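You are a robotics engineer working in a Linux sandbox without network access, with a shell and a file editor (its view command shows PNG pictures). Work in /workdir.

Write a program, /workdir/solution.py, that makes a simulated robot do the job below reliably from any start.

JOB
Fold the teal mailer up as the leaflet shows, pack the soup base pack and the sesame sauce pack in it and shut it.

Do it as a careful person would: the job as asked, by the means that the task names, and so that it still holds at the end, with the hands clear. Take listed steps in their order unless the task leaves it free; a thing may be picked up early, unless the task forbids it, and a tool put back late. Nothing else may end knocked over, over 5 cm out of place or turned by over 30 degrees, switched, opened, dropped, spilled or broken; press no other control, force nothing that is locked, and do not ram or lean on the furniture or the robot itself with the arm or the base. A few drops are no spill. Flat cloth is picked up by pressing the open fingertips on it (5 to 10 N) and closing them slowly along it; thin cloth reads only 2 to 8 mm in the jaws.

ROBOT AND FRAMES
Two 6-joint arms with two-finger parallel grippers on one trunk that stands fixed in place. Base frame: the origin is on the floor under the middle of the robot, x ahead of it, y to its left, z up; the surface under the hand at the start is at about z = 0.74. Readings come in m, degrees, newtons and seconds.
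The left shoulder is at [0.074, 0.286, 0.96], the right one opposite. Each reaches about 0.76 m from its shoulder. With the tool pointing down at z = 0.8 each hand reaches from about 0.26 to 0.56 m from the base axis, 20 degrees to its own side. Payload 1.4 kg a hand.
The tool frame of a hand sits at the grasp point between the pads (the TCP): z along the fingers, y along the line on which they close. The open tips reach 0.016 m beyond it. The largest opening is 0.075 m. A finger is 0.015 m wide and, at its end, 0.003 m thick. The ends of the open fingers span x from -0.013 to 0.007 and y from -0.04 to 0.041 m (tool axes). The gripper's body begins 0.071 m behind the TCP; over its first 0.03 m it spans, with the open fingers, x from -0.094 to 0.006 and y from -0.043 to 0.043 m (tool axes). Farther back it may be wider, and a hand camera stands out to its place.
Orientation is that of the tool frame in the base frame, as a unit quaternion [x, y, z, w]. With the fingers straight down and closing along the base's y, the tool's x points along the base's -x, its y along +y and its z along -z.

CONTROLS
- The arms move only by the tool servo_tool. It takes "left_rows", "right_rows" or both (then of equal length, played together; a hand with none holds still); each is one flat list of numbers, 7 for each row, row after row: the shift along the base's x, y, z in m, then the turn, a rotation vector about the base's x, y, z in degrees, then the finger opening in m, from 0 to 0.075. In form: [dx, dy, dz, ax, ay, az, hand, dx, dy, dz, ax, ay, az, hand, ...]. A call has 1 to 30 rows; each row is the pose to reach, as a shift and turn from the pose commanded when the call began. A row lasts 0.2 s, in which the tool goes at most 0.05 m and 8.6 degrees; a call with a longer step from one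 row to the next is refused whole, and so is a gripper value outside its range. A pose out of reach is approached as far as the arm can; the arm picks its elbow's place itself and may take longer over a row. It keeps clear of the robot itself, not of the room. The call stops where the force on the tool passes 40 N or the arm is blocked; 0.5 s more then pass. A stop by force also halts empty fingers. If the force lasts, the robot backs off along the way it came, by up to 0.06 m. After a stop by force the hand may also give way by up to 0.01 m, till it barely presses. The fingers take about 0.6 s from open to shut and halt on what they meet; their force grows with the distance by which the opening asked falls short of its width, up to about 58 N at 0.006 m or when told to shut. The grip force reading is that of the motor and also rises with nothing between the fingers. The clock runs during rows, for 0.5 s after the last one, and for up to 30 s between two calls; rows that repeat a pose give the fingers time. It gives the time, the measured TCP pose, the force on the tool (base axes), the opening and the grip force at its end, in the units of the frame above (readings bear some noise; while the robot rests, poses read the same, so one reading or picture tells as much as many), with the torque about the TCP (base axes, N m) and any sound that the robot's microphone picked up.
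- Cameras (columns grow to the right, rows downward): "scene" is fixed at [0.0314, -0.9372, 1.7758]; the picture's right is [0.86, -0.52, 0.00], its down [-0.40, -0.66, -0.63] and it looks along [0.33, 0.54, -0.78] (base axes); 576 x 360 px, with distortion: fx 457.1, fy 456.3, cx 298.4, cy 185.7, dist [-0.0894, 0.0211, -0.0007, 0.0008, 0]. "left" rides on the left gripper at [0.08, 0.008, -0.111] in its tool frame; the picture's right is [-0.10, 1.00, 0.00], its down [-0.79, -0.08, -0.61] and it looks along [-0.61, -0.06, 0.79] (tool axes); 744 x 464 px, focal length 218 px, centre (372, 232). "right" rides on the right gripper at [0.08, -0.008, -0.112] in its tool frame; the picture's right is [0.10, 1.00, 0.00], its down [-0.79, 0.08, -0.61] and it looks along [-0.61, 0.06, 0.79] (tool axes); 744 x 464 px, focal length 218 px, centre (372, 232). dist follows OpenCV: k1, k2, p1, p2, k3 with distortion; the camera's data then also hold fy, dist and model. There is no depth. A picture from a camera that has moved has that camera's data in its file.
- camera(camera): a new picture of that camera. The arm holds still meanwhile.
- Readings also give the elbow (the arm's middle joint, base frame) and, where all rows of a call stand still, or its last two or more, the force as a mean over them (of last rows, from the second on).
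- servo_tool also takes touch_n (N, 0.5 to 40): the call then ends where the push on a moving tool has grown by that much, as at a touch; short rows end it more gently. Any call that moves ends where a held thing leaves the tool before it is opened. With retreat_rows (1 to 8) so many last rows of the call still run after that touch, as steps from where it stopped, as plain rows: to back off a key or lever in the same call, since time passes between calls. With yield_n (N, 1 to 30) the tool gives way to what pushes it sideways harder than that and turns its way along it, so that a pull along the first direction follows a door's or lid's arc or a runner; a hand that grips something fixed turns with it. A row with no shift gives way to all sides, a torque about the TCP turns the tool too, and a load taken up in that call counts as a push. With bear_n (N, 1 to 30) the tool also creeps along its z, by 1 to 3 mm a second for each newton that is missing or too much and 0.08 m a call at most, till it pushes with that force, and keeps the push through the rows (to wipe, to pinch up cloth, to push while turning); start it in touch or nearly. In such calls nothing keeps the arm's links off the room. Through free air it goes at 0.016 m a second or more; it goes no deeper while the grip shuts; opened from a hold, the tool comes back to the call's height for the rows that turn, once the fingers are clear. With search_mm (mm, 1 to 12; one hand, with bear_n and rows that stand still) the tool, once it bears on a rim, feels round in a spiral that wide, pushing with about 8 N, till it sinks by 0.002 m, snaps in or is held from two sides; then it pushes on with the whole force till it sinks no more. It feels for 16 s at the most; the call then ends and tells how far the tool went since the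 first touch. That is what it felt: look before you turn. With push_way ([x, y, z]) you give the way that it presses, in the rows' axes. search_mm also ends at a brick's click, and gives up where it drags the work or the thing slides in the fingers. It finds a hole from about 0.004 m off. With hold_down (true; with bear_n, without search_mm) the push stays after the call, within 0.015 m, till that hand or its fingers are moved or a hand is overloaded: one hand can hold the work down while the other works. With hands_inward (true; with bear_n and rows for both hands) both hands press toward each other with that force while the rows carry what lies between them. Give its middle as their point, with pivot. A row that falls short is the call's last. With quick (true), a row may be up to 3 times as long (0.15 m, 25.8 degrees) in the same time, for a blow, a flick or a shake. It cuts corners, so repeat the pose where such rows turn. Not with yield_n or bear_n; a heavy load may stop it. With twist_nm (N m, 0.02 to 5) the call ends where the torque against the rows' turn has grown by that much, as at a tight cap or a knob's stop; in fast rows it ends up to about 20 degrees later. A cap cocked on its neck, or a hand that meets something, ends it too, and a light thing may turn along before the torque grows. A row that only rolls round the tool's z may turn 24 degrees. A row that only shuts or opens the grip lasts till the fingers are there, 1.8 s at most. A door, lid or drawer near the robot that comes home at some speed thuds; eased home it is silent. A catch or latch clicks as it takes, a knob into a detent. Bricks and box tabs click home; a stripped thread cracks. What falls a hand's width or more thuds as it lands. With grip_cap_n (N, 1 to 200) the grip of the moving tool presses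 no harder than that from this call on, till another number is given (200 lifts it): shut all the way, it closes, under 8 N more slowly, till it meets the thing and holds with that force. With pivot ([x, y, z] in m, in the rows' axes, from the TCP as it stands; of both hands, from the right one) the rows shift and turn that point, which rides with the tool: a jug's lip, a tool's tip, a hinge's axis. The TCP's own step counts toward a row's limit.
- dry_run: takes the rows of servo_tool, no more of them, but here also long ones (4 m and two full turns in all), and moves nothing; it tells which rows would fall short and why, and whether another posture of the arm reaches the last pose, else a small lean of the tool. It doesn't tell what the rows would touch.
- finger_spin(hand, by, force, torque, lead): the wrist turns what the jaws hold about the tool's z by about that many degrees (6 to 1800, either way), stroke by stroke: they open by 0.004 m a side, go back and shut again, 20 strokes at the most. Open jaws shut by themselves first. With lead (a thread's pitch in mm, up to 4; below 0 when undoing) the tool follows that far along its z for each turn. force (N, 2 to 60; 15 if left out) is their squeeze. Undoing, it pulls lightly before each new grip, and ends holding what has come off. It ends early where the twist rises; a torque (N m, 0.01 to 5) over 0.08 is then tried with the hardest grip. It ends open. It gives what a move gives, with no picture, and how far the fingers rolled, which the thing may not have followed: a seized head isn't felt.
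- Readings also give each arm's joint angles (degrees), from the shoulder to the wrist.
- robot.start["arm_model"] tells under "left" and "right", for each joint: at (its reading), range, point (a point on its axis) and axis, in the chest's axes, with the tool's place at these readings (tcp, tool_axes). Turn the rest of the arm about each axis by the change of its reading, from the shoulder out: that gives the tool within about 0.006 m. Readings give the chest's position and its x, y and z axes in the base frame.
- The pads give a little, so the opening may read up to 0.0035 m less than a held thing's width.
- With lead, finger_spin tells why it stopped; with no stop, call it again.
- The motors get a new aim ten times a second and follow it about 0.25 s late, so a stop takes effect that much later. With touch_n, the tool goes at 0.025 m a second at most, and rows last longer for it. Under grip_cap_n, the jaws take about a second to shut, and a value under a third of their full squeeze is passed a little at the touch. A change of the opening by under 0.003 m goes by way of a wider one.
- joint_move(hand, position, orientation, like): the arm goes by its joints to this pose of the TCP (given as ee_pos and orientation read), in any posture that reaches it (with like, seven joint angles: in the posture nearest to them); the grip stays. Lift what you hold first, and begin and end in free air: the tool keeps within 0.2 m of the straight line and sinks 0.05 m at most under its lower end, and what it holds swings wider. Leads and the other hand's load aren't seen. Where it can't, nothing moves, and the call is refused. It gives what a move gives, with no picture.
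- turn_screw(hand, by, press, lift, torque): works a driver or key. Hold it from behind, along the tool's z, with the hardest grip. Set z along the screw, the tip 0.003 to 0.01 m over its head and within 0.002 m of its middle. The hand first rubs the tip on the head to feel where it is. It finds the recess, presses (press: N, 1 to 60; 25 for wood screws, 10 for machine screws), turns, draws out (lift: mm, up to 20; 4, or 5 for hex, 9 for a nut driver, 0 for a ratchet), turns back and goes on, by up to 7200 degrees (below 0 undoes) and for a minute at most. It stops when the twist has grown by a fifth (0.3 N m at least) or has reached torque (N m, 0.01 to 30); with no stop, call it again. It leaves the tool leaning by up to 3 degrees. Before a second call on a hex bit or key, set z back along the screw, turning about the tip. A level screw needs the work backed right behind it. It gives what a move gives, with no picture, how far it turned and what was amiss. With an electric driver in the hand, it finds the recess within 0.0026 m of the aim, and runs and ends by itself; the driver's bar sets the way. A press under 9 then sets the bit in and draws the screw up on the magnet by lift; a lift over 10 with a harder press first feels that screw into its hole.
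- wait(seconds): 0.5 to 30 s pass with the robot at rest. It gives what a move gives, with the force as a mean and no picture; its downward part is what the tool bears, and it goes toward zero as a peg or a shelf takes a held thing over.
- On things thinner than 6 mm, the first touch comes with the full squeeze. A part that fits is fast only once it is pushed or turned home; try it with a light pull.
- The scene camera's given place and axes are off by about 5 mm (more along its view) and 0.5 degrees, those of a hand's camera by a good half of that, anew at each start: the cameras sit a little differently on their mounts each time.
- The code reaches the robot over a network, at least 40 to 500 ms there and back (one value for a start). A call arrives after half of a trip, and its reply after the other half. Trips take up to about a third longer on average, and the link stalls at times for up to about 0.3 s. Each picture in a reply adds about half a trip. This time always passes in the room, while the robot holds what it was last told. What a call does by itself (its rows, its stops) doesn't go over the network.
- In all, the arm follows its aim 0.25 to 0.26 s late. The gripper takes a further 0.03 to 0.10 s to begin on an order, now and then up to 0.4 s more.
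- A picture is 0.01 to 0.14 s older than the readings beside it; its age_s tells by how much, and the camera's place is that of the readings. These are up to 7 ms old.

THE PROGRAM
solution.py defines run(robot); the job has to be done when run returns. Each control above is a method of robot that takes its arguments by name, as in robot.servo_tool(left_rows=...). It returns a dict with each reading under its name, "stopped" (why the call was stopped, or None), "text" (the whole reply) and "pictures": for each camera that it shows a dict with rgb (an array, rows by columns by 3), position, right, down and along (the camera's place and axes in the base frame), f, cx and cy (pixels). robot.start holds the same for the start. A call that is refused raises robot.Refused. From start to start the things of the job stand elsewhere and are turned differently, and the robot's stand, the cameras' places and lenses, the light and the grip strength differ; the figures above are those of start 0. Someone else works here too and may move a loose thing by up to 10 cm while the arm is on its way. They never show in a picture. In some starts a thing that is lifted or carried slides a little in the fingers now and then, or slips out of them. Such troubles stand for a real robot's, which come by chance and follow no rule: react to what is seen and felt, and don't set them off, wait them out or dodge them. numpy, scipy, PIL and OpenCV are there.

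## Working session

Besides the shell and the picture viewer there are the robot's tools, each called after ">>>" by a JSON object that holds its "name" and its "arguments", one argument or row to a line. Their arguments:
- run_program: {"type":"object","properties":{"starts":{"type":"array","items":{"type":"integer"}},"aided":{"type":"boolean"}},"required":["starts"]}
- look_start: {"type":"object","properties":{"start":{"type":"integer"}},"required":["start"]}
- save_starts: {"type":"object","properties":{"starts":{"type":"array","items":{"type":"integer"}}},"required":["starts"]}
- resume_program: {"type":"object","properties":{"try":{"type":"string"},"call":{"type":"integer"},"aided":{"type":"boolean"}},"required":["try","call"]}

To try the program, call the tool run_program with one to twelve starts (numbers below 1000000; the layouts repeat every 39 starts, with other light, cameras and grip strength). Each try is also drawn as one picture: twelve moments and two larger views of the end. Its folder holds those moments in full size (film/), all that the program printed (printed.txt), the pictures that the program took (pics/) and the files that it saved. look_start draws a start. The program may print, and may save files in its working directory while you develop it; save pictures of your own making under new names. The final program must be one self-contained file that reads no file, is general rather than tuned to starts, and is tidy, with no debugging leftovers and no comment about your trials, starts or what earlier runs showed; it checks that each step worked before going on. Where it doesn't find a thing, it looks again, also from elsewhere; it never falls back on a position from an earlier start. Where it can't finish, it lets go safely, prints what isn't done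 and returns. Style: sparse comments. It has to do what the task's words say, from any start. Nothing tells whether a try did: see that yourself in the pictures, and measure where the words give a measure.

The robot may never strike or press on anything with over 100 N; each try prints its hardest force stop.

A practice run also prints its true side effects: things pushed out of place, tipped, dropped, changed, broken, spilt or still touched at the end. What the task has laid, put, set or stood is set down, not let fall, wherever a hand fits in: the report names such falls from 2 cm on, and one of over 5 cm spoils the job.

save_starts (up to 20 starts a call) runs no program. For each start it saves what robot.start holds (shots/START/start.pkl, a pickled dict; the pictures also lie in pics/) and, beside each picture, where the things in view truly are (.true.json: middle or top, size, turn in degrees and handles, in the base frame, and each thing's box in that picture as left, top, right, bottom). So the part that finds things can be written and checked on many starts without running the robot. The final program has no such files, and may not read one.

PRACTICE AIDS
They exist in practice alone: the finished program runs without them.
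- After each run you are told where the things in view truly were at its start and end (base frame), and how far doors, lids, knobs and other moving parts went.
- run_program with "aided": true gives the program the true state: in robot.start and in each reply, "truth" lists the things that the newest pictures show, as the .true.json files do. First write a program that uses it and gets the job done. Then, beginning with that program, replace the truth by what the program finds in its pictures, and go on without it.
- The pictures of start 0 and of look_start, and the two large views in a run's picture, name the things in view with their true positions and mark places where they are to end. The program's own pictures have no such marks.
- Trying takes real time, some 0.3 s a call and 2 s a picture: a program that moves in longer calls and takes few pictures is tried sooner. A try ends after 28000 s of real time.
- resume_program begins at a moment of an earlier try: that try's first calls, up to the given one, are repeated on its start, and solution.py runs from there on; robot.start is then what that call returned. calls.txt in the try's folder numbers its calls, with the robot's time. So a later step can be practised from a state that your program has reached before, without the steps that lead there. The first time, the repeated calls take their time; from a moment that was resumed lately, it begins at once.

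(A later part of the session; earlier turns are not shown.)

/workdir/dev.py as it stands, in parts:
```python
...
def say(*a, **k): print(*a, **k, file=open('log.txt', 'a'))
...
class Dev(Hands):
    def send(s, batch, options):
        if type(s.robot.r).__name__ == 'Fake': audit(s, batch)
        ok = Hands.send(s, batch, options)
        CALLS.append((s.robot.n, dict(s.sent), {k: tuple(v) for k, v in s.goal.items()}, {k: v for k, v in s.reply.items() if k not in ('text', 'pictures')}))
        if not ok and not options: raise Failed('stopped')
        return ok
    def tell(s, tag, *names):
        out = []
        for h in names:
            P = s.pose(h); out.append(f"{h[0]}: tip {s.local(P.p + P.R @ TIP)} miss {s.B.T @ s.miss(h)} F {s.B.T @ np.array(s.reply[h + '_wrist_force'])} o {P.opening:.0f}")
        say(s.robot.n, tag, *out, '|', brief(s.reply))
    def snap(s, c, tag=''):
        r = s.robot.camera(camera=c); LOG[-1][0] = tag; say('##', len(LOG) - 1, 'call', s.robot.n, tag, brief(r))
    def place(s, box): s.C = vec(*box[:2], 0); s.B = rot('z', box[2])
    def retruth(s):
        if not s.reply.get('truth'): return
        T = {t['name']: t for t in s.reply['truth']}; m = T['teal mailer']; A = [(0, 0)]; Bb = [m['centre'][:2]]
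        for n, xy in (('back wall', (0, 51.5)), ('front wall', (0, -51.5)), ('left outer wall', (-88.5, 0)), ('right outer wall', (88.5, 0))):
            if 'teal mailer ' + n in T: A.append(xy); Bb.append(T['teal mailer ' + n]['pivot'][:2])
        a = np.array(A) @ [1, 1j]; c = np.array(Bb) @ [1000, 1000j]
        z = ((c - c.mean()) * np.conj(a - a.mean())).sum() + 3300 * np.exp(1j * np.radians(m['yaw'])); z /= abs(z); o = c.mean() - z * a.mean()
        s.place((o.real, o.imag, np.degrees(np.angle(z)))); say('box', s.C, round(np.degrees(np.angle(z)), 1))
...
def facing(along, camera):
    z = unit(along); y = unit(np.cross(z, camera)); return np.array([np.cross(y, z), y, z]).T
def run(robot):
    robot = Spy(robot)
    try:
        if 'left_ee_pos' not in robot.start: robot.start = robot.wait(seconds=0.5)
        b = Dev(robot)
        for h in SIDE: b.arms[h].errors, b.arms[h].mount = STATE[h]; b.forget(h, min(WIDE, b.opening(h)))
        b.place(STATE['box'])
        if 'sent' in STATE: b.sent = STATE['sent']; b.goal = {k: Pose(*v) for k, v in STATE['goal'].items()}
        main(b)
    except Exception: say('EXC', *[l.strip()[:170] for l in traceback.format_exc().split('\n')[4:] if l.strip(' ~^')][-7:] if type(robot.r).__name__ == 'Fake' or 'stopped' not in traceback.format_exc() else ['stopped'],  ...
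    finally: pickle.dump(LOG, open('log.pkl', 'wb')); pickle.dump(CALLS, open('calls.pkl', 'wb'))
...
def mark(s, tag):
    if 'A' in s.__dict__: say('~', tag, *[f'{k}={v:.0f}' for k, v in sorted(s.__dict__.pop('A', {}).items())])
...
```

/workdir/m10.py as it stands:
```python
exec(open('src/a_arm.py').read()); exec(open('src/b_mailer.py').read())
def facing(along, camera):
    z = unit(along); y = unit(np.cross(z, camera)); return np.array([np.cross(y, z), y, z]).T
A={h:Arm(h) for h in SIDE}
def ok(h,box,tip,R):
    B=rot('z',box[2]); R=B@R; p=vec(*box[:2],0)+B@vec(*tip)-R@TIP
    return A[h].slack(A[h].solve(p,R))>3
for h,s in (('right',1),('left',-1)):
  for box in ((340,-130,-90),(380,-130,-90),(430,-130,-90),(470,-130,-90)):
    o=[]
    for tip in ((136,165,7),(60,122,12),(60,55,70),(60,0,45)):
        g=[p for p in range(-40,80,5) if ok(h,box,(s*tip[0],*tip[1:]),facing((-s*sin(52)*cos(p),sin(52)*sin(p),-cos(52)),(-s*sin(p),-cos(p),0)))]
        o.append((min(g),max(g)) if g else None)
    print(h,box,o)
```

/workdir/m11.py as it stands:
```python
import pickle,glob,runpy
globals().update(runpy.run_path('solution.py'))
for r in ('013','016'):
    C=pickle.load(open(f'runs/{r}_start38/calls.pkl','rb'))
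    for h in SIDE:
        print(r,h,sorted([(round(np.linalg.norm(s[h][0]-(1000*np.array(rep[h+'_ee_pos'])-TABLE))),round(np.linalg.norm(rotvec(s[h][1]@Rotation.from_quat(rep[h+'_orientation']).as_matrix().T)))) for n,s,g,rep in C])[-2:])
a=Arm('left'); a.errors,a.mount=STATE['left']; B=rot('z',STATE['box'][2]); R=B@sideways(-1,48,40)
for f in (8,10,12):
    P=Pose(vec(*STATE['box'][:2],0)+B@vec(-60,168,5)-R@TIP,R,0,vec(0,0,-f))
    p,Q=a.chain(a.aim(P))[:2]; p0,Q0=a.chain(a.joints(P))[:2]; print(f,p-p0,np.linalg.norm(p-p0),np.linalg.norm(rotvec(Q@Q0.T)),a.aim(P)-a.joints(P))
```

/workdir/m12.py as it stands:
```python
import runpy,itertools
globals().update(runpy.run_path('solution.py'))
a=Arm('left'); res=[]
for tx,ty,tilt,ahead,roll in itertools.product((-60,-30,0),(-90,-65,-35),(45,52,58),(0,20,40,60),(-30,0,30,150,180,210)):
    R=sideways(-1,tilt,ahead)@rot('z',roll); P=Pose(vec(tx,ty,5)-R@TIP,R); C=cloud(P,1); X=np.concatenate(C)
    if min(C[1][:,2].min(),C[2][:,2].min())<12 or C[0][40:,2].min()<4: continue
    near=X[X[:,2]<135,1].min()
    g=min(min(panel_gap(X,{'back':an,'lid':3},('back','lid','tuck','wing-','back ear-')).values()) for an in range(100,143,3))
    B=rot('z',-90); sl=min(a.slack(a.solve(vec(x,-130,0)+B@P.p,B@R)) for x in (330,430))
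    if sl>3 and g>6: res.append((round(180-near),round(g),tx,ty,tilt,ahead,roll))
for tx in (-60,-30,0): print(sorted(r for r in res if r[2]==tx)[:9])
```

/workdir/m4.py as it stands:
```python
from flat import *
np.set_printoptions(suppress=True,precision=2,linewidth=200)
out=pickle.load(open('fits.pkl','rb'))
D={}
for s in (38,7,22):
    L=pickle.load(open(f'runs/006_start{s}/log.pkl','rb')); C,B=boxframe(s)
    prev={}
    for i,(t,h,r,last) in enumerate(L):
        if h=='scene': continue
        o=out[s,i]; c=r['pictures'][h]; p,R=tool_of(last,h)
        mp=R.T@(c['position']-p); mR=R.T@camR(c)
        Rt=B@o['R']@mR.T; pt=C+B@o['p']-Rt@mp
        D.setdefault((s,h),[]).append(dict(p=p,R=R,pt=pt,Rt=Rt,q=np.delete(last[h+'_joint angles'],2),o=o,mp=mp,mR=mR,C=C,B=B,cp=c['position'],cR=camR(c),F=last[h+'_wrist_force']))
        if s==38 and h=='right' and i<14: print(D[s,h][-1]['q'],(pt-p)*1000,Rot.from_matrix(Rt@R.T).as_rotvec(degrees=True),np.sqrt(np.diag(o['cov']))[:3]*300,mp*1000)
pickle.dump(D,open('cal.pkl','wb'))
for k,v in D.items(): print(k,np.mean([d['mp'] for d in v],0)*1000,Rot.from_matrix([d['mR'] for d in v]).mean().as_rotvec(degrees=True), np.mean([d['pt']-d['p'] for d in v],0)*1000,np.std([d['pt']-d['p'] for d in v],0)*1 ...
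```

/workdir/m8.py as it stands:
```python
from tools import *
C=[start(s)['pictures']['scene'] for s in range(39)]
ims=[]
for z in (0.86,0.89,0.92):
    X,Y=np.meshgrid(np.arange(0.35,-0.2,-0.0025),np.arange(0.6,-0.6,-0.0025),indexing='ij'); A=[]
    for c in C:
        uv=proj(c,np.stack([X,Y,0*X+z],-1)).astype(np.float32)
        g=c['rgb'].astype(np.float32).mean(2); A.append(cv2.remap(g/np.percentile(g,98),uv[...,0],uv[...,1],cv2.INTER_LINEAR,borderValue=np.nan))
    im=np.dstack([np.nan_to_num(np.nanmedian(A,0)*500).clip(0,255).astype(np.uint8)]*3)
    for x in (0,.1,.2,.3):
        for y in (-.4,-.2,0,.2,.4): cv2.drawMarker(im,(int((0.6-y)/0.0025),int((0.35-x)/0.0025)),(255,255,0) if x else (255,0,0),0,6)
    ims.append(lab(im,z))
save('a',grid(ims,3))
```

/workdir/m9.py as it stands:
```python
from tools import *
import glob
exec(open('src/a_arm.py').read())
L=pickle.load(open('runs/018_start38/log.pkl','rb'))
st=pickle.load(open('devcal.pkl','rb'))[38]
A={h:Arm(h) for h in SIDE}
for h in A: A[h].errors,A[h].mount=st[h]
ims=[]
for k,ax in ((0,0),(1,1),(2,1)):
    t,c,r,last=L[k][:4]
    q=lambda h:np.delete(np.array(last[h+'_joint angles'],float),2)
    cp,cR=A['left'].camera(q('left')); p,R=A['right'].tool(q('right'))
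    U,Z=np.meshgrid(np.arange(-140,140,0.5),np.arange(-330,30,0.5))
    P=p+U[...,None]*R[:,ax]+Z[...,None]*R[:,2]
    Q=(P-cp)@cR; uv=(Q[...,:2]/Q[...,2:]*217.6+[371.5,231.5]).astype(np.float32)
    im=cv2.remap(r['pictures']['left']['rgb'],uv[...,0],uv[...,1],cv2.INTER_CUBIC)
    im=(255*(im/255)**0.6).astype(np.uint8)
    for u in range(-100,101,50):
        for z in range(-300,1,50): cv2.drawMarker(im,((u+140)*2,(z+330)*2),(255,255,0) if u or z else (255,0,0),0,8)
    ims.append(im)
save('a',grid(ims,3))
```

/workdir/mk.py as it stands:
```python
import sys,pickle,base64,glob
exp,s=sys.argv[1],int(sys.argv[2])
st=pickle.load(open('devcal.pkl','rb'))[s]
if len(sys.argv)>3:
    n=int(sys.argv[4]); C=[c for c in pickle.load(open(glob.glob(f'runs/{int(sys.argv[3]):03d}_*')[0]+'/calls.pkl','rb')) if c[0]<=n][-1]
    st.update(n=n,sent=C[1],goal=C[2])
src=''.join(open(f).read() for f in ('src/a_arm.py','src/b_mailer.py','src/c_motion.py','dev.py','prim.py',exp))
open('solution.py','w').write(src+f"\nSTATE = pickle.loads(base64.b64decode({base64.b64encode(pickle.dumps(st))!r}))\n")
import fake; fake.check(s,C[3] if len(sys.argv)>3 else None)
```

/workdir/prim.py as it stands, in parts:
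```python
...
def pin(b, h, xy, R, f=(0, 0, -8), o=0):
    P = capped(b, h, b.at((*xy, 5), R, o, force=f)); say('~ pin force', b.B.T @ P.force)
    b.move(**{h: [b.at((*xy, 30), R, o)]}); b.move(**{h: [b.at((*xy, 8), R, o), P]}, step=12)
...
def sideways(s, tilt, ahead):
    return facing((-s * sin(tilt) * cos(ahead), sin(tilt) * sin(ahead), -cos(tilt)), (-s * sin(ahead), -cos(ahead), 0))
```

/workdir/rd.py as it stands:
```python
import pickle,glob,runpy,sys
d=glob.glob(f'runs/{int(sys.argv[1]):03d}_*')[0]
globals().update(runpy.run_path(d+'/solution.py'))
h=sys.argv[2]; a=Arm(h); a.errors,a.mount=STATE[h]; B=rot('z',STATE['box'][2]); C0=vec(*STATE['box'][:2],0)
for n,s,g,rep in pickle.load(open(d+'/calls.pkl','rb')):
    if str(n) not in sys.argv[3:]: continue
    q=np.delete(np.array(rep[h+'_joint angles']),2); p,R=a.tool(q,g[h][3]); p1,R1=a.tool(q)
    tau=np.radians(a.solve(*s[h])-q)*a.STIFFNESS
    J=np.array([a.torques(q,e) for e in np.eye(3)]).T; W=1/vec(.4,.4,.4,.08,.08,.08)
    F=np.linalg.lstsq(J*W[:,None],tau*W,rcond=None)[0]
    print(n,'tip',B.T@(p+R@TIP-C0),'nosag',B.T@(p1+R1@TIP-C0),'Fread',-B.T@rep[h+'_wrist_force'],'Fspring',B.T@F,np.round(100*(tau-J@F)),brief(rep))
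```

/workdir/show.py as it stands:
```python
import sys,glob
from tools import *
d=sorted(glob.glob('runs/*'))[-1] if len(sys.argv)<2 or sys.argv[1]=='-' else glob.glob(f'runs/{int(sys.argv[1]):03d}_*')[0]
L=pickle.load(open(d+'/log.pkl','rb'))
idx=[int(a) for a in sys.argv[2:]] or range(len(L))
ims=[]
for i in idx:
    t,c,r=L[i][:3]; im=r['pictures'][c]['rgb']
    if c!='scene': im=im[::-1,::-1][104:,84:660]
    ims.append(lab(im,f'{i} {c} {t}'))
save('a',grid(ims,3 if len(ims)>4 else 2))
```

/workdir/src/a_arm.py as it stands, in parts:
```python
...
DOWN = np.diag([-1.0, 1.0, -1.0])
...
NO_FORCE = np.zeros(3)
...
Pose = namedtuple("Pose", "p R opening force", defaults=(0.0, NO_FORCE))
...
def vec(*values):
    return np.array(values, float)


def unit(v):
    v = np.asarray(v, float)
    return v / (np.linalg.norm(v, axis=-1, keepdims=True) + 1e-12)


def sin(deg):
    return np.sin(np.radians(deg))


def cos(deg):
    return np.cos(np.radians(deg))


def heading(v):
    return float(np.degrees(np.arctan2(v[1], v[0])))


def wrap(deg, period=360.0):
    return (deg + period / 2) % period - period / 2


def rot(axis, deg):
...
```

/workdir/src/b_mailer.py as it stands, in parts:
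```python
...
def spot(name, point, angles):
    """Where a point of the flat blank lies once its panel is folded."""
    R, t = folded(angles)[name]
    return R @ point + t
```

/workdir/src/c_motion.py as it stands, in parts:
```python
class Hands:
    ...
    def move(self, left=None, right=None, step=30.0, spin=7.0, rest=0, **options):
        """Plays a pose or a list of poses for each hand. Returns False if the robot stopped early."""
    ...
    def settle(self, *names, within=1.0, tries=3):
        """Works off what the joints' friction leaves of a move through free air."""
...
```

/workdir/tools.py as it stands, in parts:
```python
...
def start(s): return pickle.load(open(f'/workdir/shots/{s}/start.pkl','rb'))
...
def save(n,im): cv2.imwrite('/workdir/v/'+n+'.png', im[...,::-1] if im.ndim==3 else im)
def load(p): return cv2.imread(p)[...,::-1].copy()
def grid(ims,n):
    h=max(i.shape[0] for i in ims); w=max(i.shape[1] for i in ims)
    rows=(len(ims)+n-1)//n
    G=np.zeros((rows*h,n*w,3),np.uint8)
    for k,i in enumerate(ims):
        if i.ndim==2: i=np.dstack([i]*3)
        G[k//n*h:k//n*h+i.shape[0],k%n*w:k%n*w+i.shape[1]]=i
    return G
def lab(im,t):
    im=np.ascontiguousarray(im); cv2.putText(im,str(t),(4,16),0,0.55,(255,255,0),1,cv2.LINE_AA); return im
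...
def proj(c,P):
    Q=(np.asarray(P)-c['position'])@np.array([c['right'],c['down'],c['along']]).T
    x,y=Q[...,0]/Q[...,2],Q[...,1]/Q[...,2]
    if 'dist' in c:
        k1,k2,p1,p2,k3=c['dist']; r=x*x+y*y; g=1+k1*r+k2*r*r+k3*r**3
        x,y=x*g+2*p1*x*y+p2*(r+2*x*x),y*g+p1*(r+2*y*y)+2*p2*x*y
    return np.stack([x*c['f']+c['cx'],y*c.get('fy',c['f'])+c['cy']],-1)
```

```bash
cd /workdir; ./ll
```

```text
~ pin force [2.3 0. -9.4]
## 0 call 4 box=[376,-141,742],-92,0
8 push r: tip [95.9 166.2 3.9] miss [-0.4 -1.8 0.1] F [5.4 1.4 4.6] o 60 | box=[376,-141,742],-92,0
9 arc 10 r: tip [95.6 165.2 8. ] miss [0. -2.8 -4.3] F [6.7 -2.3 -0.4] o 60 | box=[376,-141,742],-92,0 rlw=6
10 arc 20 r: tip [94.6 165.5 14.7] miss [1.3 -2.5 -5.8] F [6. -0.1 -0.4] o 60 | box=[376,-141,742],-92,0 rlw=14
11 arc 30 r: tip [90.9 165.8 25.1] miss [1.1 -2.2 -3.2] F [6. 1.2 -0.2] o 60 | box=[376,-141,742],-92,0 rlw=26
12 arc 40 r: tip [74.8 165.5 32.6] miss [-10.1 -2.5 -2.7] F [2.2 -7.9 0.6] o 60 | box=[376,-141,742],-92,0 rlw=10
13 off r: tip [105.4 165.4 26.9] miss [-2.9 -2.6 -7.3] F [-0.2 1.4 0.1] o 60 | box=[376,-141,742],-92,0 rlw=10
box [375.6 -140.7 0. ] -92.3
~ pin force [1.9 1.9 -11.6]
## 1 call 20 before box=[376,-141,741],-92,0 rlw=10
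21 in r: tip [110.5 160.9 1.8] miss [5.5 0.9 -5.2] F [3.3 3.3 -0.6] o 0 | box=[377,-140,741],-92,0 rlw=15
22 in r: tip [103.4 158.1 8. ] miss [8.4 3.1 -8. ] F [3.4 4.2 -2.5] o 0 | box=[377,-140,741],-91,0 bw=1 rlw=23
23 in r: tip [90.5 154.7 10.3] miss [10.5 4.7 -9.7] F [4.5 2.2 -1.3] o 0 | box=[380,-138,741],-89,0 bw=2 rlw=25
24 in r: tip [72.5 147.1 9.8] miss [12.5 7.1 -10.2] F [3.2 4.4 -3.5] o 0 | box=[385,-134,741],-85,0 bw=3 rlw=21
## 2 call 25 in box=[385,-134,741],-85,0 bw=3 rlw=21
26 arc 40 r: tip [59. 117.8 43.5] miss [-1. -1.9 -6.7] F [0.8 1.4 -2.2] o 0 | box=[385,-134,741],-85,0 rlw=12
27 arc 70 r: tip [59.6 84.2 71.4] miss [-0.4 -2. -6.3] F [-0.3 -1.6 -1.6] o 0 | box=[385,-134,741],-85,0 rlw=12
28 arc 100 r: tip [59.9 44.1 80.9] miss [-0.1 0.7 -4. ] F [1.3 4.3 -2. ] o 0 | box=[385,-134,741],-85,0
## 3 call 29 100 box=[385,-134,741],-85,0
## 4 call 30 box=[385,-134,741],-85,0
```

```bash
cd /workdir; mkdir -p old; mv m3.py m4.py m5.py m6.py m8.py m9.py m10.py m11.py m12.py lib0.py old/ 2>/dev/null; cat > top.py <<'EOF'
from tools import *
ims=[]
X,Y=np.meshgrid(np.arange(0.9,0.05,-0.005),np.arange(0.45,-0.75,-0.005),indexing='ij')
for s in range(39):
    c=start(s)['pictures']['scene']
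    uv=proj(c,np.stack([X,Y,0*X+0.74],-1)).astype(np.float32)
    im=cv2.remap(c['rgb'],uv[...,0],uv[...,1],cv2.INTER_LINEAR)
    im=np.clip(im*(110/np.median(c['rgb'])),0,255).astype(np.uint8)
    px=lambda x,y:(int((0.45-y)/0.005),int((0.9-x)/0.005))
    cv2.circle(im,px(0.37,-0.12),2,(255,0,0),-1); cv2.circle(im,px(0.37,-0.12),43,(255,0,0),1)
    ims.append(lab(im,s))
save('a',grid(ims,7))
EOF
python3 top.py
```

```text
(no output)
```

View /workdir/v/a.png

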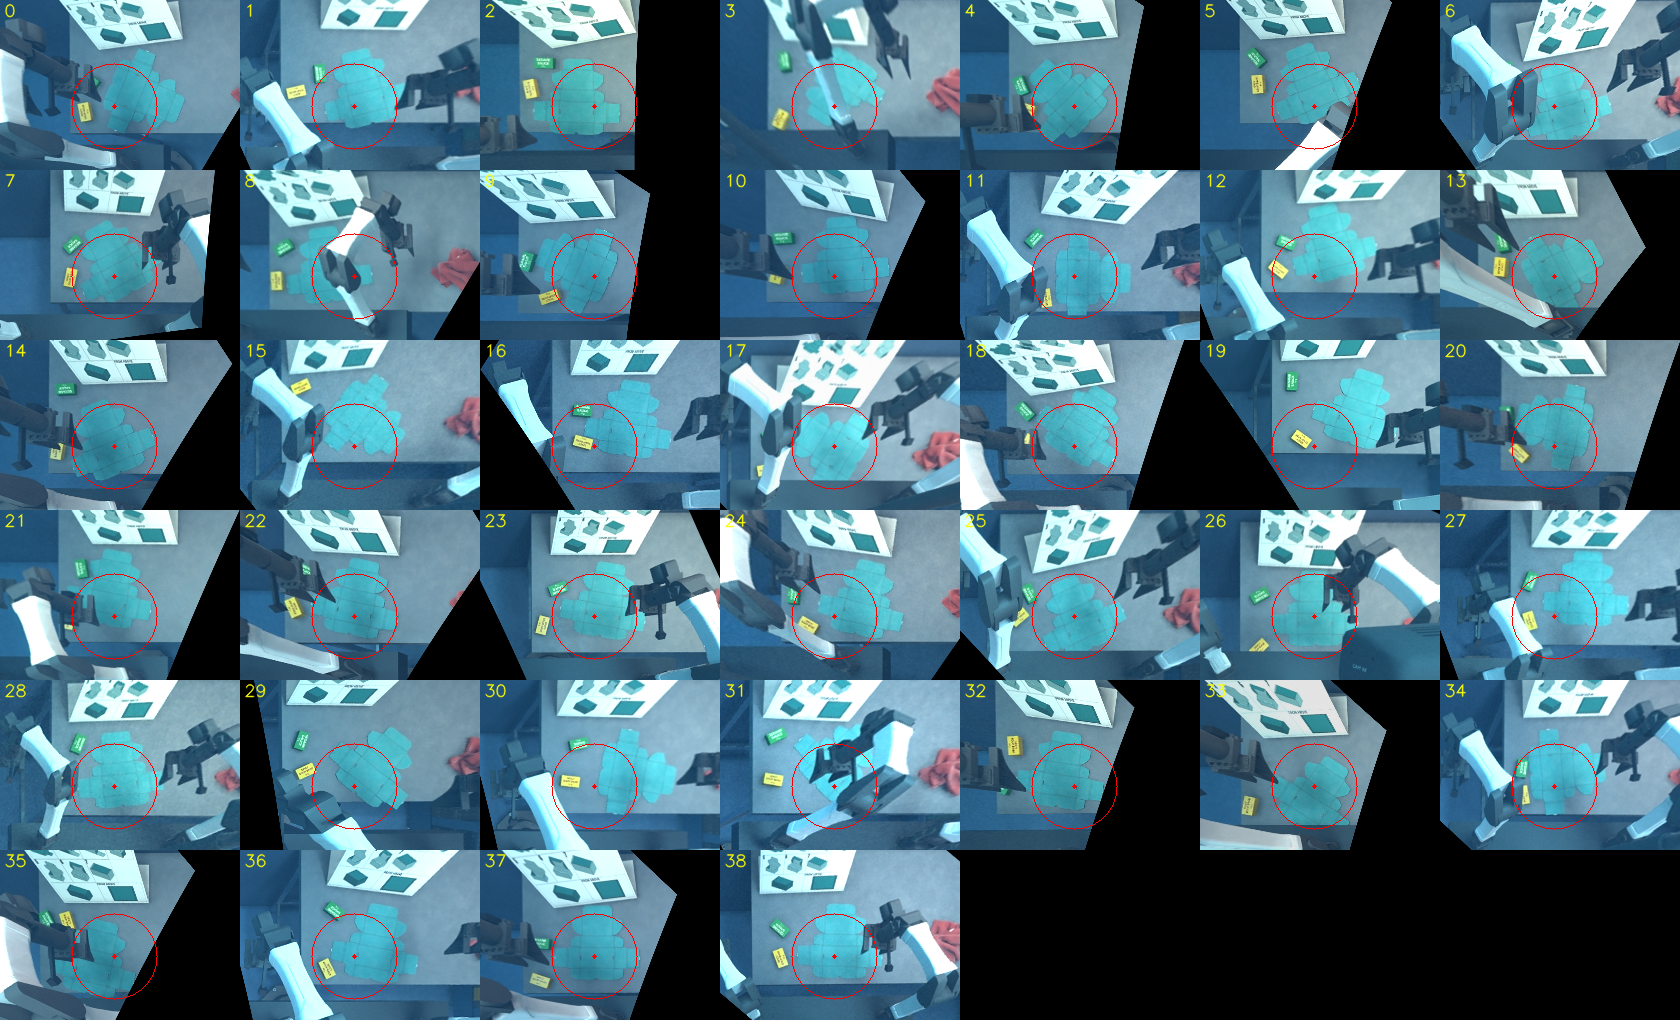

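```bash
cd /workdir; cat >> prim.py <<'EOF'
def drag(b, h, x, y, yaw):
    for _ in range(4):
        b.snap(h); b.retruth()
        d, a = vec(x, y, 0) - b.C, wrap(yaw - heading(b.B[:, 0]))
        if np.linalg.norm(d) < 8 and abs(a) < 3: break
        d, a = d * 1.25, np.clip(a * 1.25, -100, 100)
        P = lambda t, z, f=NO_FORCE: Pose(b.C + d * t + vec(0, 0, z + 16), rot('z', 25 + a * (t - .5)) @ DOWN, 75, f)
        F = vec(0, 0, -8)
        b.move(**{h: [P(0, 60)]}); b.move(**{h: [P(0, 8), P(0, 4, F)]}, step=15)
        b.move(**{h: [P(1, 4, F + 3 * unit(d))]}, step=10, spin=5); b.move(**{h: [P(1, 4), P(1, 60)]})
EOF
cat > e5.py <<'EOF'
def main(b):
    at=b.at
    b.move(right=at((0,0,150),rot('z',115)@DOWN,75),left=at((-250,-20,120),sideways(-1,30,45)))
    drag(b,'right',360,-120,-112)
    n=vec(cos(70.6),sin(70.6),0); E=vec(89,198.3,1)
    RR=facing((0,sin(2),-1),-n)
    b.move(right=at(E+10*n+(0,0,60),RR,0),left=at((-30,0,80),sideways(-1,40,25)))
    pin(b,'left',(10,0),sideways(-1,40,25),(1.2,3.5,-16)); b.snap('right'); b.mark('pin')
    def A(a,d,fi=0,fz=0,z=0): return at(spot('back',E,{'back':a})+n*(d+5.5)+(0,0,z),RR,force=-fi*n+(0,0,fz))
    h='right'
    b.move(right=A(0,5,z=6),step=15); b.settle(h)
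    b.move(right=[A(0,4,0,-1.5),A(0,0,2,-2),A(0,0,7,-2)],step=3,rest=1); b.tell('push',h); b.snap('right','push')
    for a in (4,8,14,20,30):
        b.move(right=A(a,0,7,np.interp(a,(0,10,20,30),(0,0.7,0,-1.5))),step=6); b.tell(f'arc {a}',h)
    b.snap('right','30'); b.snap('scene'); b.mark('sweep')
EOF
python3 mk.py e5.py 38
```

```text
EXC
File "/workdir/solution.py", line 452, in main
b.move(right=at(E+10*n+(0,0,60),RR,0),left=at((-30,0,80),sideways(-1,40,25)))
File "/workdir/solution.py", line 277, in move
raise Failed(f"the {name} hand cannot reach {np.round(pose.p)} {np.round(q)}")
<run_path>.Failed: the right hand cannot reach [ 557. -226.   77.] [ 6. 79. 14. 88. 90. 22.]
```

```bash
cd /workdir; cat >> prim.py <<'EOF'
    if type(b.robot.r).__name__ == 'Fake': b.place((x, y, yaw))
EOF
sed -i "s/        if not s.reply.get('truth'): return/        if not s.reply.get('truth') or type(s.robot.r).__name__ == 'Fake': return/" dev.py
sed -i "s/CALLS.append((s.robot.n, dict(s.sent), {k: tuple(v) for k, v in s.goal.items()}, {k: v for k, v in s.reply.items() if k not in ('text', 'pictures')}))/CALLS.append((s.robot.n, dict(s.sent), {k: tuple(v) for k, v in s.goal.items()}, {k: v for k, v in s.reply.items() if k not in ('text', 'pictures')}, (*s.C[:2], heading(s.B[:, 0])), dict(s.trim)))/" dev.py
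sed -i "s/st.update(n=n,sent=C\[1\],goal=C\[2\])/st.update(n=n,sent=C[1],goal=C[2],box=C[4],trim=C[5])/" mk.py
sed -i "s/if 'sent' in STATE: b.sent = STATE\['sent'\];/if 'sent' in STATE: b.sent = STATE['sent']; b.trim = STATE['trim'];/" dev.py
sed -i "s/^for n,s,g,rep in/for n,s,g,rep,bx,_ in/; s/    if str(n) not in sys.argv\[3:\]: continue/    if str(n) not in sys.argv[3:]: continue\n    B=rot('z',bx[2]); C0=vec(*bx[:2],0)/" rd.py
sed -i "s/        r = s.robot.camera(camera=c); LOG\[-1\]\[0\] = tag;/        r = s.robot.camera(camera=c); s.reply = {**s.reply, 'truth': r.get('truth')}; LOG[-1][0] = tag;/" dev.py
python3 mk.py e5.py 38
```

```text
~ pin force [  1.2   3.5 -15.8]
~ pin gap=106 lbody=34 lcam=75 loff=-88 lslack=16 lx=241 rbody=80 rcam=120 roff=-19 rslack=17 rx=246
~ sweep gap=89 rbody=76 rcam=113 roff=-50 rslack=15 rx=408
fake ok
```

>>> {"name": "run_program", "arguments": {
  "starts": [38],
  "aided": true
}}

```text
start 38: the program ran to its end; ended at 32 s after 21 calls; force stops 0; side effects: none; picture: runs/026_start38/film.png
truly, at the start (base frame, m): teal mailer middle [0.376, -0.141, 0.741], turned -92.0 degrees; soup base pack middle [0.367, 0.159, 0.748], turned 19.0 degrees; teal mailer inside top [0.38, -0.141, 0.743], turned -92.0 degrees; sesame sauce pack middle [0.517, 0.159, 0.748], turned 48.0 degrees; teal mailer right front ear middle [0.292, -0.245, 0.741], turned to -0.0 degrees (shut 90.0, open 0.0); teal mailer right outer wall middle [0.371, -0.259, 0.741], turned to -0.0 degrees (shut 90.0, open 0.0); teal mailer front wall middle [0.295, -0.137, 0.741], turned to 0.0 degrees (shut 90.0, open 0.0); teal mailer right wall top middle [0.37, -0.291, 0.741], turned to -0.0 degrees (shut 90.0, open 0.0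); teal mailer right inner wall middle [0.368, -0.323, 0.741], turned to -0.0 degrees (shut 90.0, open 0.0); teal mailer right back ear middle [0.451, -0.251, 0.741], turned to 0.0 degrees (shut 90.0, open 0.0); teal mailer back wall middle [0.457, -0.144, 0.741], turned to -0.0 degrees (shut 90.0, open 0.0); teal mailer left front ear middle [0.301, -0.03, 0.741], turned to -0.0 degrees (shut 90.0, open 0.0); teal mailer left outer wall middle [0.381, -0.023, 0.741], turned to -0.0 degrees (shut 90.0, open 0.0); teal mailer right lid wing middle [0.532, -0.246, 0.741], turned to 0.0 degrees (shut 90.0, open 0.0); teal mailer left back ear middle [0.46, -0.036, 0.741], turned to 0.0 degrees (shut 90.0, open 0.0); teal mailer lid middle [0.536, -0.147, 0.741], turned to -0.0 degrees (shut 90.0, open 0.0)
truly, at the end (base frame, m): teal mailer middle [0.364, -0.119, 0.741], turned -101.0 degrees; soup base pack middle [0.367, 0.159, 0.748], turned 19.0 degrees; teal mailer inside top [0.367, -0.12, 0.743], turned -101.0 degrees; sesame sauce pack middle [0.517, 0.159, 0.748], turned 48.0 degrees; teal mailer front wall middle [0.284, -0.103, 0.742], turned to 0.1 degrees (shut 90.0, open 0.0); teal mailer back wall middle [0.443, -0.135, 0.741], turned to -0.0 degrees (shut 90.0, open 0.0); teal mailer right outer wall middle [0.341, -0.235, 0.742], turned to 0.2 degrees (shut 90.0, open 0.0); teal mailer left outer wall middle [0.386, -0.003, 0.742], turned to 0.0 degrees (shut 90.0, open 0.0); teal mailer right front ear middle [0.265, -0.209, 0.742], turned to 0.0 degrees (shut 90.0, open 0.0); teal mailer left front ear middle [0.306, 0.002, 0.742], turned to 0.0 degrees (shut 90.0, open 0.0); teal mailer right back ear middle [0.421, -0.24, 0.742], turned to 0.2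 degrees (shut 90.0, open 0.0); teal mailer left inner wall middle [0.399, 0.06, 0.742], turned to 0.0 degrees (shut 90.0, open 0.0); teal mailer left back ear middle [0.462, -0.029, 0.742], turned to 0.0 degrees (shut 90.0, open 0.0); teal mailer right wall top middle [0.334, -0.267, 0.742], turned to -0.0 degrees (shut 90.0, open 0.0); teal mailer left wall top middle [0.393, 0.029, 0.742], turned to 0.0 degrees (shut 90.0, open 0.0); teal mailer lid middle [0.521, -0.15, 0.741], turned to 0.0 degrees (shut 90.0, open 0.0)
truly, parts that move: teal mailer right front ear turns from 90 (shut) to 0 (open) degrees: -0 at the start, -0 to -0 on the way, 0 at the end; teal mailer right outer wall turns from 90 (shut) to 0 (open) degrees: -0 at the start, -0 to 0.2 on the way, 0.2 at the end; teal mailer front wall turns from 90 (shut) to 0 (open) degrees: 0 at the start, 0 to 0.1 on the way, 0.1 at the end; teal mailer right wall top turns from 90 (shut) to 0 (open) degrees: -0 at the start, -0 to -0 on the way, -0 at the end; teal mailer right inner wall turns from 90 (shut) to 0 (open) degrees: -0 at the start, -0 to -0 on the way, -0 at the end; teal mailer right back ear turns from 90 (shut) to 0 (open) degrees: 0 at the start, 0 to 0.2 on the way, 0.2 at the end; teal mailer back wall turns from 90 (shut) to 0 (open) degrees: -0 at the start, -0 to -0 on the way, -0 at the end; teal mailer left front ear turns from 90 (shut) to 0 (open) degrees: -0 at the start, -0 to -0 on the way, 0 at the end
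```

```bash
cd /workdir; ./ll; python3 show.py
```

```text
## 0 call 2 box=[376,-141,741],-92,0
box [375.6 -140.8 0. ] -92.2
## 1 call 7 box=[366,-123,741],-97,0
box [366. -122.6 0. ] -97.2
## 2 call 12 box=[360,-120,741],-99,0
box [360.4 -120. 0. ] -99.3
## 3 call 17 box=[359,-120,742],-100,0
box [358.8 -119.6 0. ] -100.5
EXC
File "solution.py", line 453, in main
b.move(right=at(E+10*n+(0,0,60),RR,0),left=at((-30,0,80),sideways(-1,40,25)))
File "solution.py", line 277, in move
raise Failed(f"the {name} hand cannot reach {np.round(pose.p)} {np.round(q)}")
<run_path>.Failed: the right hand cannot reach [547. -249. 77.] [3. 78. 17. 87. 90. 32.]
```

```bash
cd /workdir; python3 rd.py 26 right 3 4 5 6 9 10 11; python3 - <<'EOF'
import pickle,numpy as np
for c in pickle.load(open('runs/026_start38/calls.pkl','rb'))[:10]:
    print(c[0],c[3]['right_joint angles'],np.round(c[2]['right'][0],1),np.round(np.array(c[3]['right_ee_pos'])*1000,1),c[3]['right_ft_torque'])
EOF
grep -n -i "drag" old/e*.py | head
```

```text
3 tip [-1.1 -0.9 61.4] nosag [-1.1 -0.9 61.4] Fread [-2.2  2.5 -0.3] Fspring [ 0.3 -0.  -0.7] [-21.  -3.   2.   0.  -4.  -9.]  box=[376,-141,741],-92,0
4 tip [-0.6  0.3  3.8] nosag [-0.6  0.   2.4] Fread [ 0.4 -0.1 -8.9] Fspring [ 0.1 -0.  -8. ] [ -5. -28.  44.  -2.  -1.  -4.]  box=[376,-141,741],-92,0
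5 tip [-26.3 -19.8   4.2] nosag [-27.1 -21.2   2.8] Fread [-1.5 -4.1 -6.7] Fspring [-2.3 -2.2 -8. ] [-36.   8.  -8.   1.   0.  12.]  box=[366,-123,741],-97,0
6 tip [-22.4 -20.9  59.3] nosag [-22.4 -20.9  59.3] Fread [ 2.  -3.7  1.8] Fspring [-0.3 -0.1  0.2] [ 29. -18.  22.  -1.   4.   6.]  box=[366,-123,741],-97,0
9 tip [2.1 0.  3.7] nosag [ 2.3 -0.2  2.2] Fread [-0.   0.3 -8.6] Fspring [-0.1 -0.2 -7.7] [ 25.  24. -37.   2.   2.  -0.]  box=[366,-123,741],-97,0
10 tip [-4.9 -6.9  4.4] nosag [-4.6 -9.2  2.9] Fread [-1.8  0.2 -6.7] Fspring [-0.8 -3.  -8.3] [-48. -44.  74.  -3.   0.  17.]  box=[361,-120,741],-99,0
11 tip [ -1.9 -10.1  59.7] nosag [ -1.9 -10.1  59.7] Fread [-1.6  2.2  0.7] Fspring [-0.1  0.2 -0. ] [-14. -38.  56.  -2.  -0.   4.]  box=[360,-120,741],-99,0
1 [25.2, 32.1, 0.0, 80.2, 71.0, 89.5, 1.3] [ 377.4 -140.4  166. ] [ 377.5 -148.   908.5] [0.0, -0.01, 0.0]
3 [27.3, 37.7, 0.0, 92.5, 52.8, 89.5, -10.8] [ 375.6 -140.8   76. ] [ 375.5 -144.9  819. ] [0.07, 0.01, -0.05]
4 [27.2, 44.7, 0.0, 95.7, 42.7, 89.4, -11.1] [ 375.6 -140.8   20. ] [ 376.4 -144.9  759.6] [0.0, -0.09, -0.01]
5 [29.3, 43.4, 0.0, 98.0, 41.4, 89.3, 14.7] [ 356.1 -114.8   20. ] [ 355.9 -118.7  760. ] [-0.11, -0.06, 0.12]
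6 [28.7, 36.9, 0.0, 94.5, 52.1, 89.6, 14.8] [ 356.1 -114.8   76. ] [ 356.2 -123.5  816.8] [0.02, -0.05, -0.01]
8 [29.4, 37.8, 0.0, 92.4, 53.0, 89.5, -5.6] [ 366.  -122.6   76. ] [ 366.6 -130.2  819.2] [0.0, -0.05, -0.07]
9 [29.5, 44.5, 0.0, 96.1, 42.5, 89.5, -5.7] [ 366.  -122.6   20. ] [ 366.5 -130.   759.6] [0.11, 0.03, -0.07]
10 [29.0, 43.8, 0.0, 97.3, 42.1, 89.2, 10.9] [ 358.5 -119.4   20. ] [ 358.2 -123.   760.2] [-0.21, -0.16, 0.14]
11 [28.7, 37.1, 0.0, 94.1, 52.5, 89.4, 11.5] [ 358.5 -119.4   76. ] [ 357.3 -125.3  817.7] [0.0, -0.06, 0.03]
13 [30.2, 37.5, 0.0, 93.0, 52.9, 89.4, -3.7] [ 360.4 -120.    76. ] [ 361.2 -126.2  819. ] [-0.01, 0.06, -0.07]
```

```bash
cd /workdir; cat > e5.py <<'EOF'
def shove(b,h,p,n,L):
    g=45j; p=complex(*p); n=complex(*n); w=((p-g).conjugate()*-n).imag/135**2; sp=abs(-n+1j*w*(p-g))
    def pt(l,d):
        e=np.exp(1j*w*l/sp); return g-n*(e-1)/(1j*w)+e*(p+n*d-g)
    R=b.B.T@DOWN
    A=lambda z,hh,f=NO_FORCE: b.at((z.real,z.imag,hh),R,force=f)
    b.move(**{h:[A(pt(0,16),60)]}); b.move(**{h:[A(pt(0,16),6),A(pt(0,16),0,(0,0,-2))]},step=15)
    path=[]
    for l in np.linspace(0,L,6):
        v=pt(l+1,5)-pt(l,5); v*=1.5/abs(v); path.append(A(pt(l,5),0,(v.real,v.imag,-2)))
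    b.move(**{h:path},step=8); b.tell('shoved',h); b.move(**{h:[A(pt(L,9),1),A(pt(L,9),60)]})
    say('expected turn',np.degrees(w*L/sp))
def main(b):
    at=b.at
    b.move(right=at((0,0,150),rot('z',115)@DOWN,75),left=at((-250,-20,120),sideways(-1,30,45)))
    shove(b,'right',(185,47.5),(0,1),95); b.snap('right'); b.retruth()
    if type(b.robot.r).__name__ == 'Fake': b.place((350,-120,-112))
    n=vec(cos(70.6),sin(70.6),0); E=vec(89,198.3,1)
    RR=facing((0,sin(2),-1),-n)
    b.move(right=at(E+10*n+(0,0,40),RR,0),left=at((-30,0,80),sideways(-1,40,25)))
    pin(b,'left',(10,0),sideways(-1,40,25),(1.2,3.5,-16)); b.snap('right'); b.mark('pin')
    def A(a,d,fi=0,fz=0,z=0): return at(spot('back',E,{'back':a})+n*(d+5.5)+(0,0,z),RR,force=-fi*n+(0,0,fz))
    h='right'
    b.move(right=A(0,5,z=6),step=15); b.settle(h)
    b.move(right=[A(0,4,0,-1.5),A(0,0,2,-2),A(0,0,7,-2)],step=3,rest=1); b.tell('push',h); b.snap('right','push')
    for a in (4,8,14,20,30):
        b.move(right=A(a,0,7,np.interp(a,(0,10,20,30),(0,0.7,0,-1.5))),step=6); b.tell(f'arc {a}',h)
    b.snap('right','30'); b.snap('scene'); b.mark('sweep')
EOF
python3 mk.py e5.py 38
```

```text
~ pin force [  1.2   3.5 -15.9]
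~ pin gap=97 lbody=34 lcam=75 loff=-88 lslack=16 lx=231 rbody=76 rcam=116 roff=-13 rslack=17 rx=221
~ sweep gap=89 rbody=76 rcam=113 roff=-50 rslack=17 rx=398
fake ok
```

>>> {"name": "run_program", "arguments": {
  "starts": [38],
  "aided": true
}}

```text
start 38: the program ran to its end; ended at 31 s after 23 calls; force stops 0; side effects: kit box is still touched; picture: runs/027_start38/film.png
truly, at the start (base frame, m): teal mailer middle [0.376, -0.141, 0.741], turned -92.0 degrees; soup base pack middle [0.367, 0.159, 0.748], turned 19.0 degrees; teal mailer inside top [0.38, -0.141, 0.743], turned -92.0 degrees; sesame sauce pack middle [0.517, 0.159, 0.748], turned 48.0 degrees; teal mailer right front ear middle [0.292, -0.245, 0.741], turned to -0.0 degrees (shut 90.0, open 0.0); teal mailer right outer wall middle [0.371, -0.259, 0.741], turned to -0.0 degrees (shut 90.0, open 0.0); teal mailer front wall middle [0.295, -0.137, 0.741], turned to 0.0 degrees (shut 90.0, open 0.0); teal mailer right wall top middle [0.37, -0.291, 0.741], turned to -0.0 degrees (shut 90.0, open 0.0); teal mailer right inner wall middle [0.368, -0.323, 0.741], turned to -0.0 degrees (shut 90.0, open 0.0); teal mailer right back ear middle [0.451, -0.251, 0.741], turned to 0.0 degrees (shut 90.0, open 0.0); teal mailer back wall middle [0.457, -0.144, 0.741], turned to -0.0 degrees (shut 90.0, open 0.0); teal mailer left front ear middle [0.301, -0.03, 0.741], turned to -0.0 degrees (shut 90.0, open 0.0); teal mailer left outer wall middle [0.381, -0.023, 0.741], turned to -0.0 degrees (shut 90.0, open 0.0); teal mailer right lid wing middle [0.532, -0.246, 0.741], turned to 0.0 degrees (shut 90.0, open 0.0); teal mailer left back ear middle [0.46, -0.036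, 0.741], turned to 0.0 degrees (shut 90.0, open 0.0); teal mailer lid middle [0.536, -0.147, 0.741], turned to -0.0 degrees (shut 90.0, open 0.0)
truly, at the end (base frame, m): teal mailer middle [0.349, -0.117, 0.741], turned -111.0 degrees; soup base pack middle [0.367, 0.159, 0.748], turned 19.0 degrees; teal mailer inside top [0.352, -0.119, 0.743], turned -111.0 degrees; sesame sauce pack middle [0.517, 0.159, 0.748], turned 48.0 degrees; teal mailer front wall middle [0.273, -0.089, 0.742], turned to 0.0 degrees (shut 90.0, open 0.0); teal mailer back wall middle [0.424, -0.146, 0.742], turned to 0.1 degrees (shut 90.0, open 0.0); teal mailer right lid wing middle [0.464, -0.267, 0.742], turned to 1.3 degrees (shut 90.0, open 0.0); teal mailer right back ear middle [0.385, -0.246, 0.742], turned to 0.0 degrees (shut 90.0, open 0.0); teal mailer left outer wall middle [0.391, -0.007, 0.741], turned to 0.0 degrees (shut 90.0, open 0.0); teal mailer left front ear middle [0.312, 0.011, 0.742], turned to 0.0 degrees (shut 90.0, open 0.0); teal mailer lid middle [0.498, -0.174, 0.742], turned to -0.1 degrees (shut 90.0, open 0.0); teal mailer right outer wall middle [0.306, -0.228, 0.742], turned to 0.1 degrees (shut 90.0, open 0.0); teal mailer left back ear middle [0.461, -0.045, 0.742], turned to 0.0 degrees (shut 90.0, open 0.0); teal mailer right front ear middle [0.236, -0.189, 0.742], turned to 0.0 degrees (shut 90.0, open 0.0); teal mailer left wall top middle [0.402, 0.024, 0.742], turned to -0.0 degrees (shut 90.0, open 0.0); teal mailer tuck flap middle [0.569, -0.201, 0.742], turned to 0.0 degrees (shut 90.0, open 0.0)
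truly, parts that move: teal mailer right front ear turns from 90 (shut) to 0 (open) degrees: -0 at the start, -0 to -0 on the way, 0 at the end; teal mailer right outer wall turns from 90 (shut) to 0 (open) degrees: -0 at the start, -0 to 0.1 on the way, 0.1 at the end; teal mailer front wall turns from 90 (shut) to 0 (open) degrees: 0 at the start, 0 to 0 on the way, 0 at the end; teal mailer right wall top turns from 90 (shut) to 0 (open) degrees: -0 at the start, -0.1 to -0 on the way, -0 at the end; teal mailer right inner wall turns from 90 (shut) to 0 (open) degrees: -0 at the start, -0 to -0 on the way, 0 at the end; teal mailer right back ear turns from 90 (shut) to 0 (open) degrees: 0 at the start, 0 to 0 on the way, 0 at the end; teal mailer back wall turns from 90 (shut) to 0 (open) degrees: -0 at the start, -0 to 5.3 on the way, 0.1 at the end; teal mailer left front ear turns from 90 (shut) to 0 (open) degrees: -0 at the start, -0 to -0 on the way, 0 at the end
```

```bash
cd /workdir; ./ll; python3 show.py
```

```text
4 shoved r: tip [173.2 -26.6 1.6] miss [1.5 14.6 1.6] F [1.1 6. -0.7] o 0 | box=[352,-120,741],-109,0
expected turn -19.19798242601669
## 0 call 6 box=[348,-117,741],-111,0
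box [348.5 -117.4 0. ] -110.9
~ pin force [1.2 3.5 -15.9]
## 1 call 10 box=[348,-117,741],-111,0
15 push r: tip [91.5 206.8 1.8] miss [0.7 3.3 0.8] F [2.3 10.2 2.9] o 0 | box=[349,-117,741],-111,0
## 2 call 16 push box=[349,-117,741],-111,0
17 arc 4 r: tip [92.2 206.5 12. ] miss [1.4 3.3 0.7] F [3.1 9. -1.8] o 0 | box=[349,-117,741],-111,0 bw=2 l=2 rlw=2
18 arc 8 r: tip [91.8 205.1 22.6] miss [1. 3. 1.1] F [2.6 9.8 -1.2] o 0 | box=[348,-117,741],-111,0 bw=5 l=4 rlw=3
19 arc 14 r: tip [83.8 147.6 35.8] miss [-7. -51.6 -0.7] F [1. -3.5 -1.1] o 0 | box=[349,-117,741],-111,0 rlw=1
20 arc 20 r: tip [84.3 146.3 50.2] miss [-6.5 -48.5 -1. ] F [-2.6 4.3 -0.9] o 0 | box=[349,-117,741],-111,0 rlw=1
21 arc 30 r: tip [83.6 135. 71.2] miss [-7.2 -49. -3.3] F [2.8 -5.8 -0.5] o 0 | box=[349,-117,741],-111,0 rlw=1
## 3 call 22 30 box=[349,-117,741],-111,0 rlw=1
## 4 call 23 box=[349,-117,741],-111,0 rlw=1
```

```bash
cd /workdir; sed -n '/^def shove/,/expected turn/p' e5.py >> prim.py; cat > e5.py <<'EOF'
def main(b):
    at=b.at; h='right'
    b.snap('right'); b.retruth()
    if type(b.robot.r).__name__ == 'Fake': b.place((348.5,-117.4,-111))
    n=vec(cos(70.6),sin(70.6),0); E=vec(89,198.3,1)
    def RR(a):
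        t=np.interp(a,(35,65),(0,1))
        return rot('z',-19.4*(1-t))@rot('x',-4*(1-t)+np.interp(a,(90,140),(0,10)))@rot('y',45*t)@facing((0,0,-1),(1,0,0))
    f=np.sign(RR(0)[:,1]@n)
    def A(a,d,fi=0,fz=0,z=0): return at(spot('back',E,{'back':a})+n*(d+1.5)+(0,0,z),RR(a),60,f,-fi*n+(0,0,fz))
    b.move(right=A(0,10,z=40),left=at((-30,-30,80),sideways(-1,40,35)))
    pin(b,'left',(8,-30),sideways(-1,40,35),(1.5,4,-20)); b.snap('right'); b.mark('pin')
    b.move(right=A(0,5,z=6),step=15); b.settle(h)
    b.move(right=[A(0,4,0,-1.5),A(0,0,2,-2),A(0,0,9,-2)],step=3,rest=1); b.tell('push',h)
    b.move(right=[A(a,0,9,1.5-9*sin(a)) for a in (4,8,14,20,26,32)],step=10); b.tell('arc',h); b.snap('right','32'); b.mark('pry')
    def S(a,F=1.5):
        y=np.interp(a,(35,65),(192,180))
        return at(spot('back',(92,y,-1.5-(198-y)*max(0,cos(a)/sin(a))),{'back':a}),RR(a),60,f,F*vec(0,-sin(a),cos(a)))
    for a in (45,55,65,80,95,110):
        b.move(right=[S(a-5),S(a)],step=8); b.tell(f'arc {a}',h)
    b.snap('right','110'); b.snap('scene'); b.mark('sweep')
    b.move(right=[S(a,0) for a in (95,80,65,55)]); b.tell('back',h); b.snap('right')
EOF
python3 mk.py e5.py 38 27 5
```

```text
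~ pin force [  1.1   3.1 -15.3]
~ pin gap=132 lbody=34 lcam=75 loff=-89 lslack=43 lx=182 rbody=116 rcam=157 roff=-0 rslack=21 rx=343
~ pry gap=115 rbody=76 rcam=117 roff=-60 rslack=13 rx=404
~ sweep gap=95 rbody=154 rcam=118 roff=-46 rslack=16 rx=226
fake ok
```

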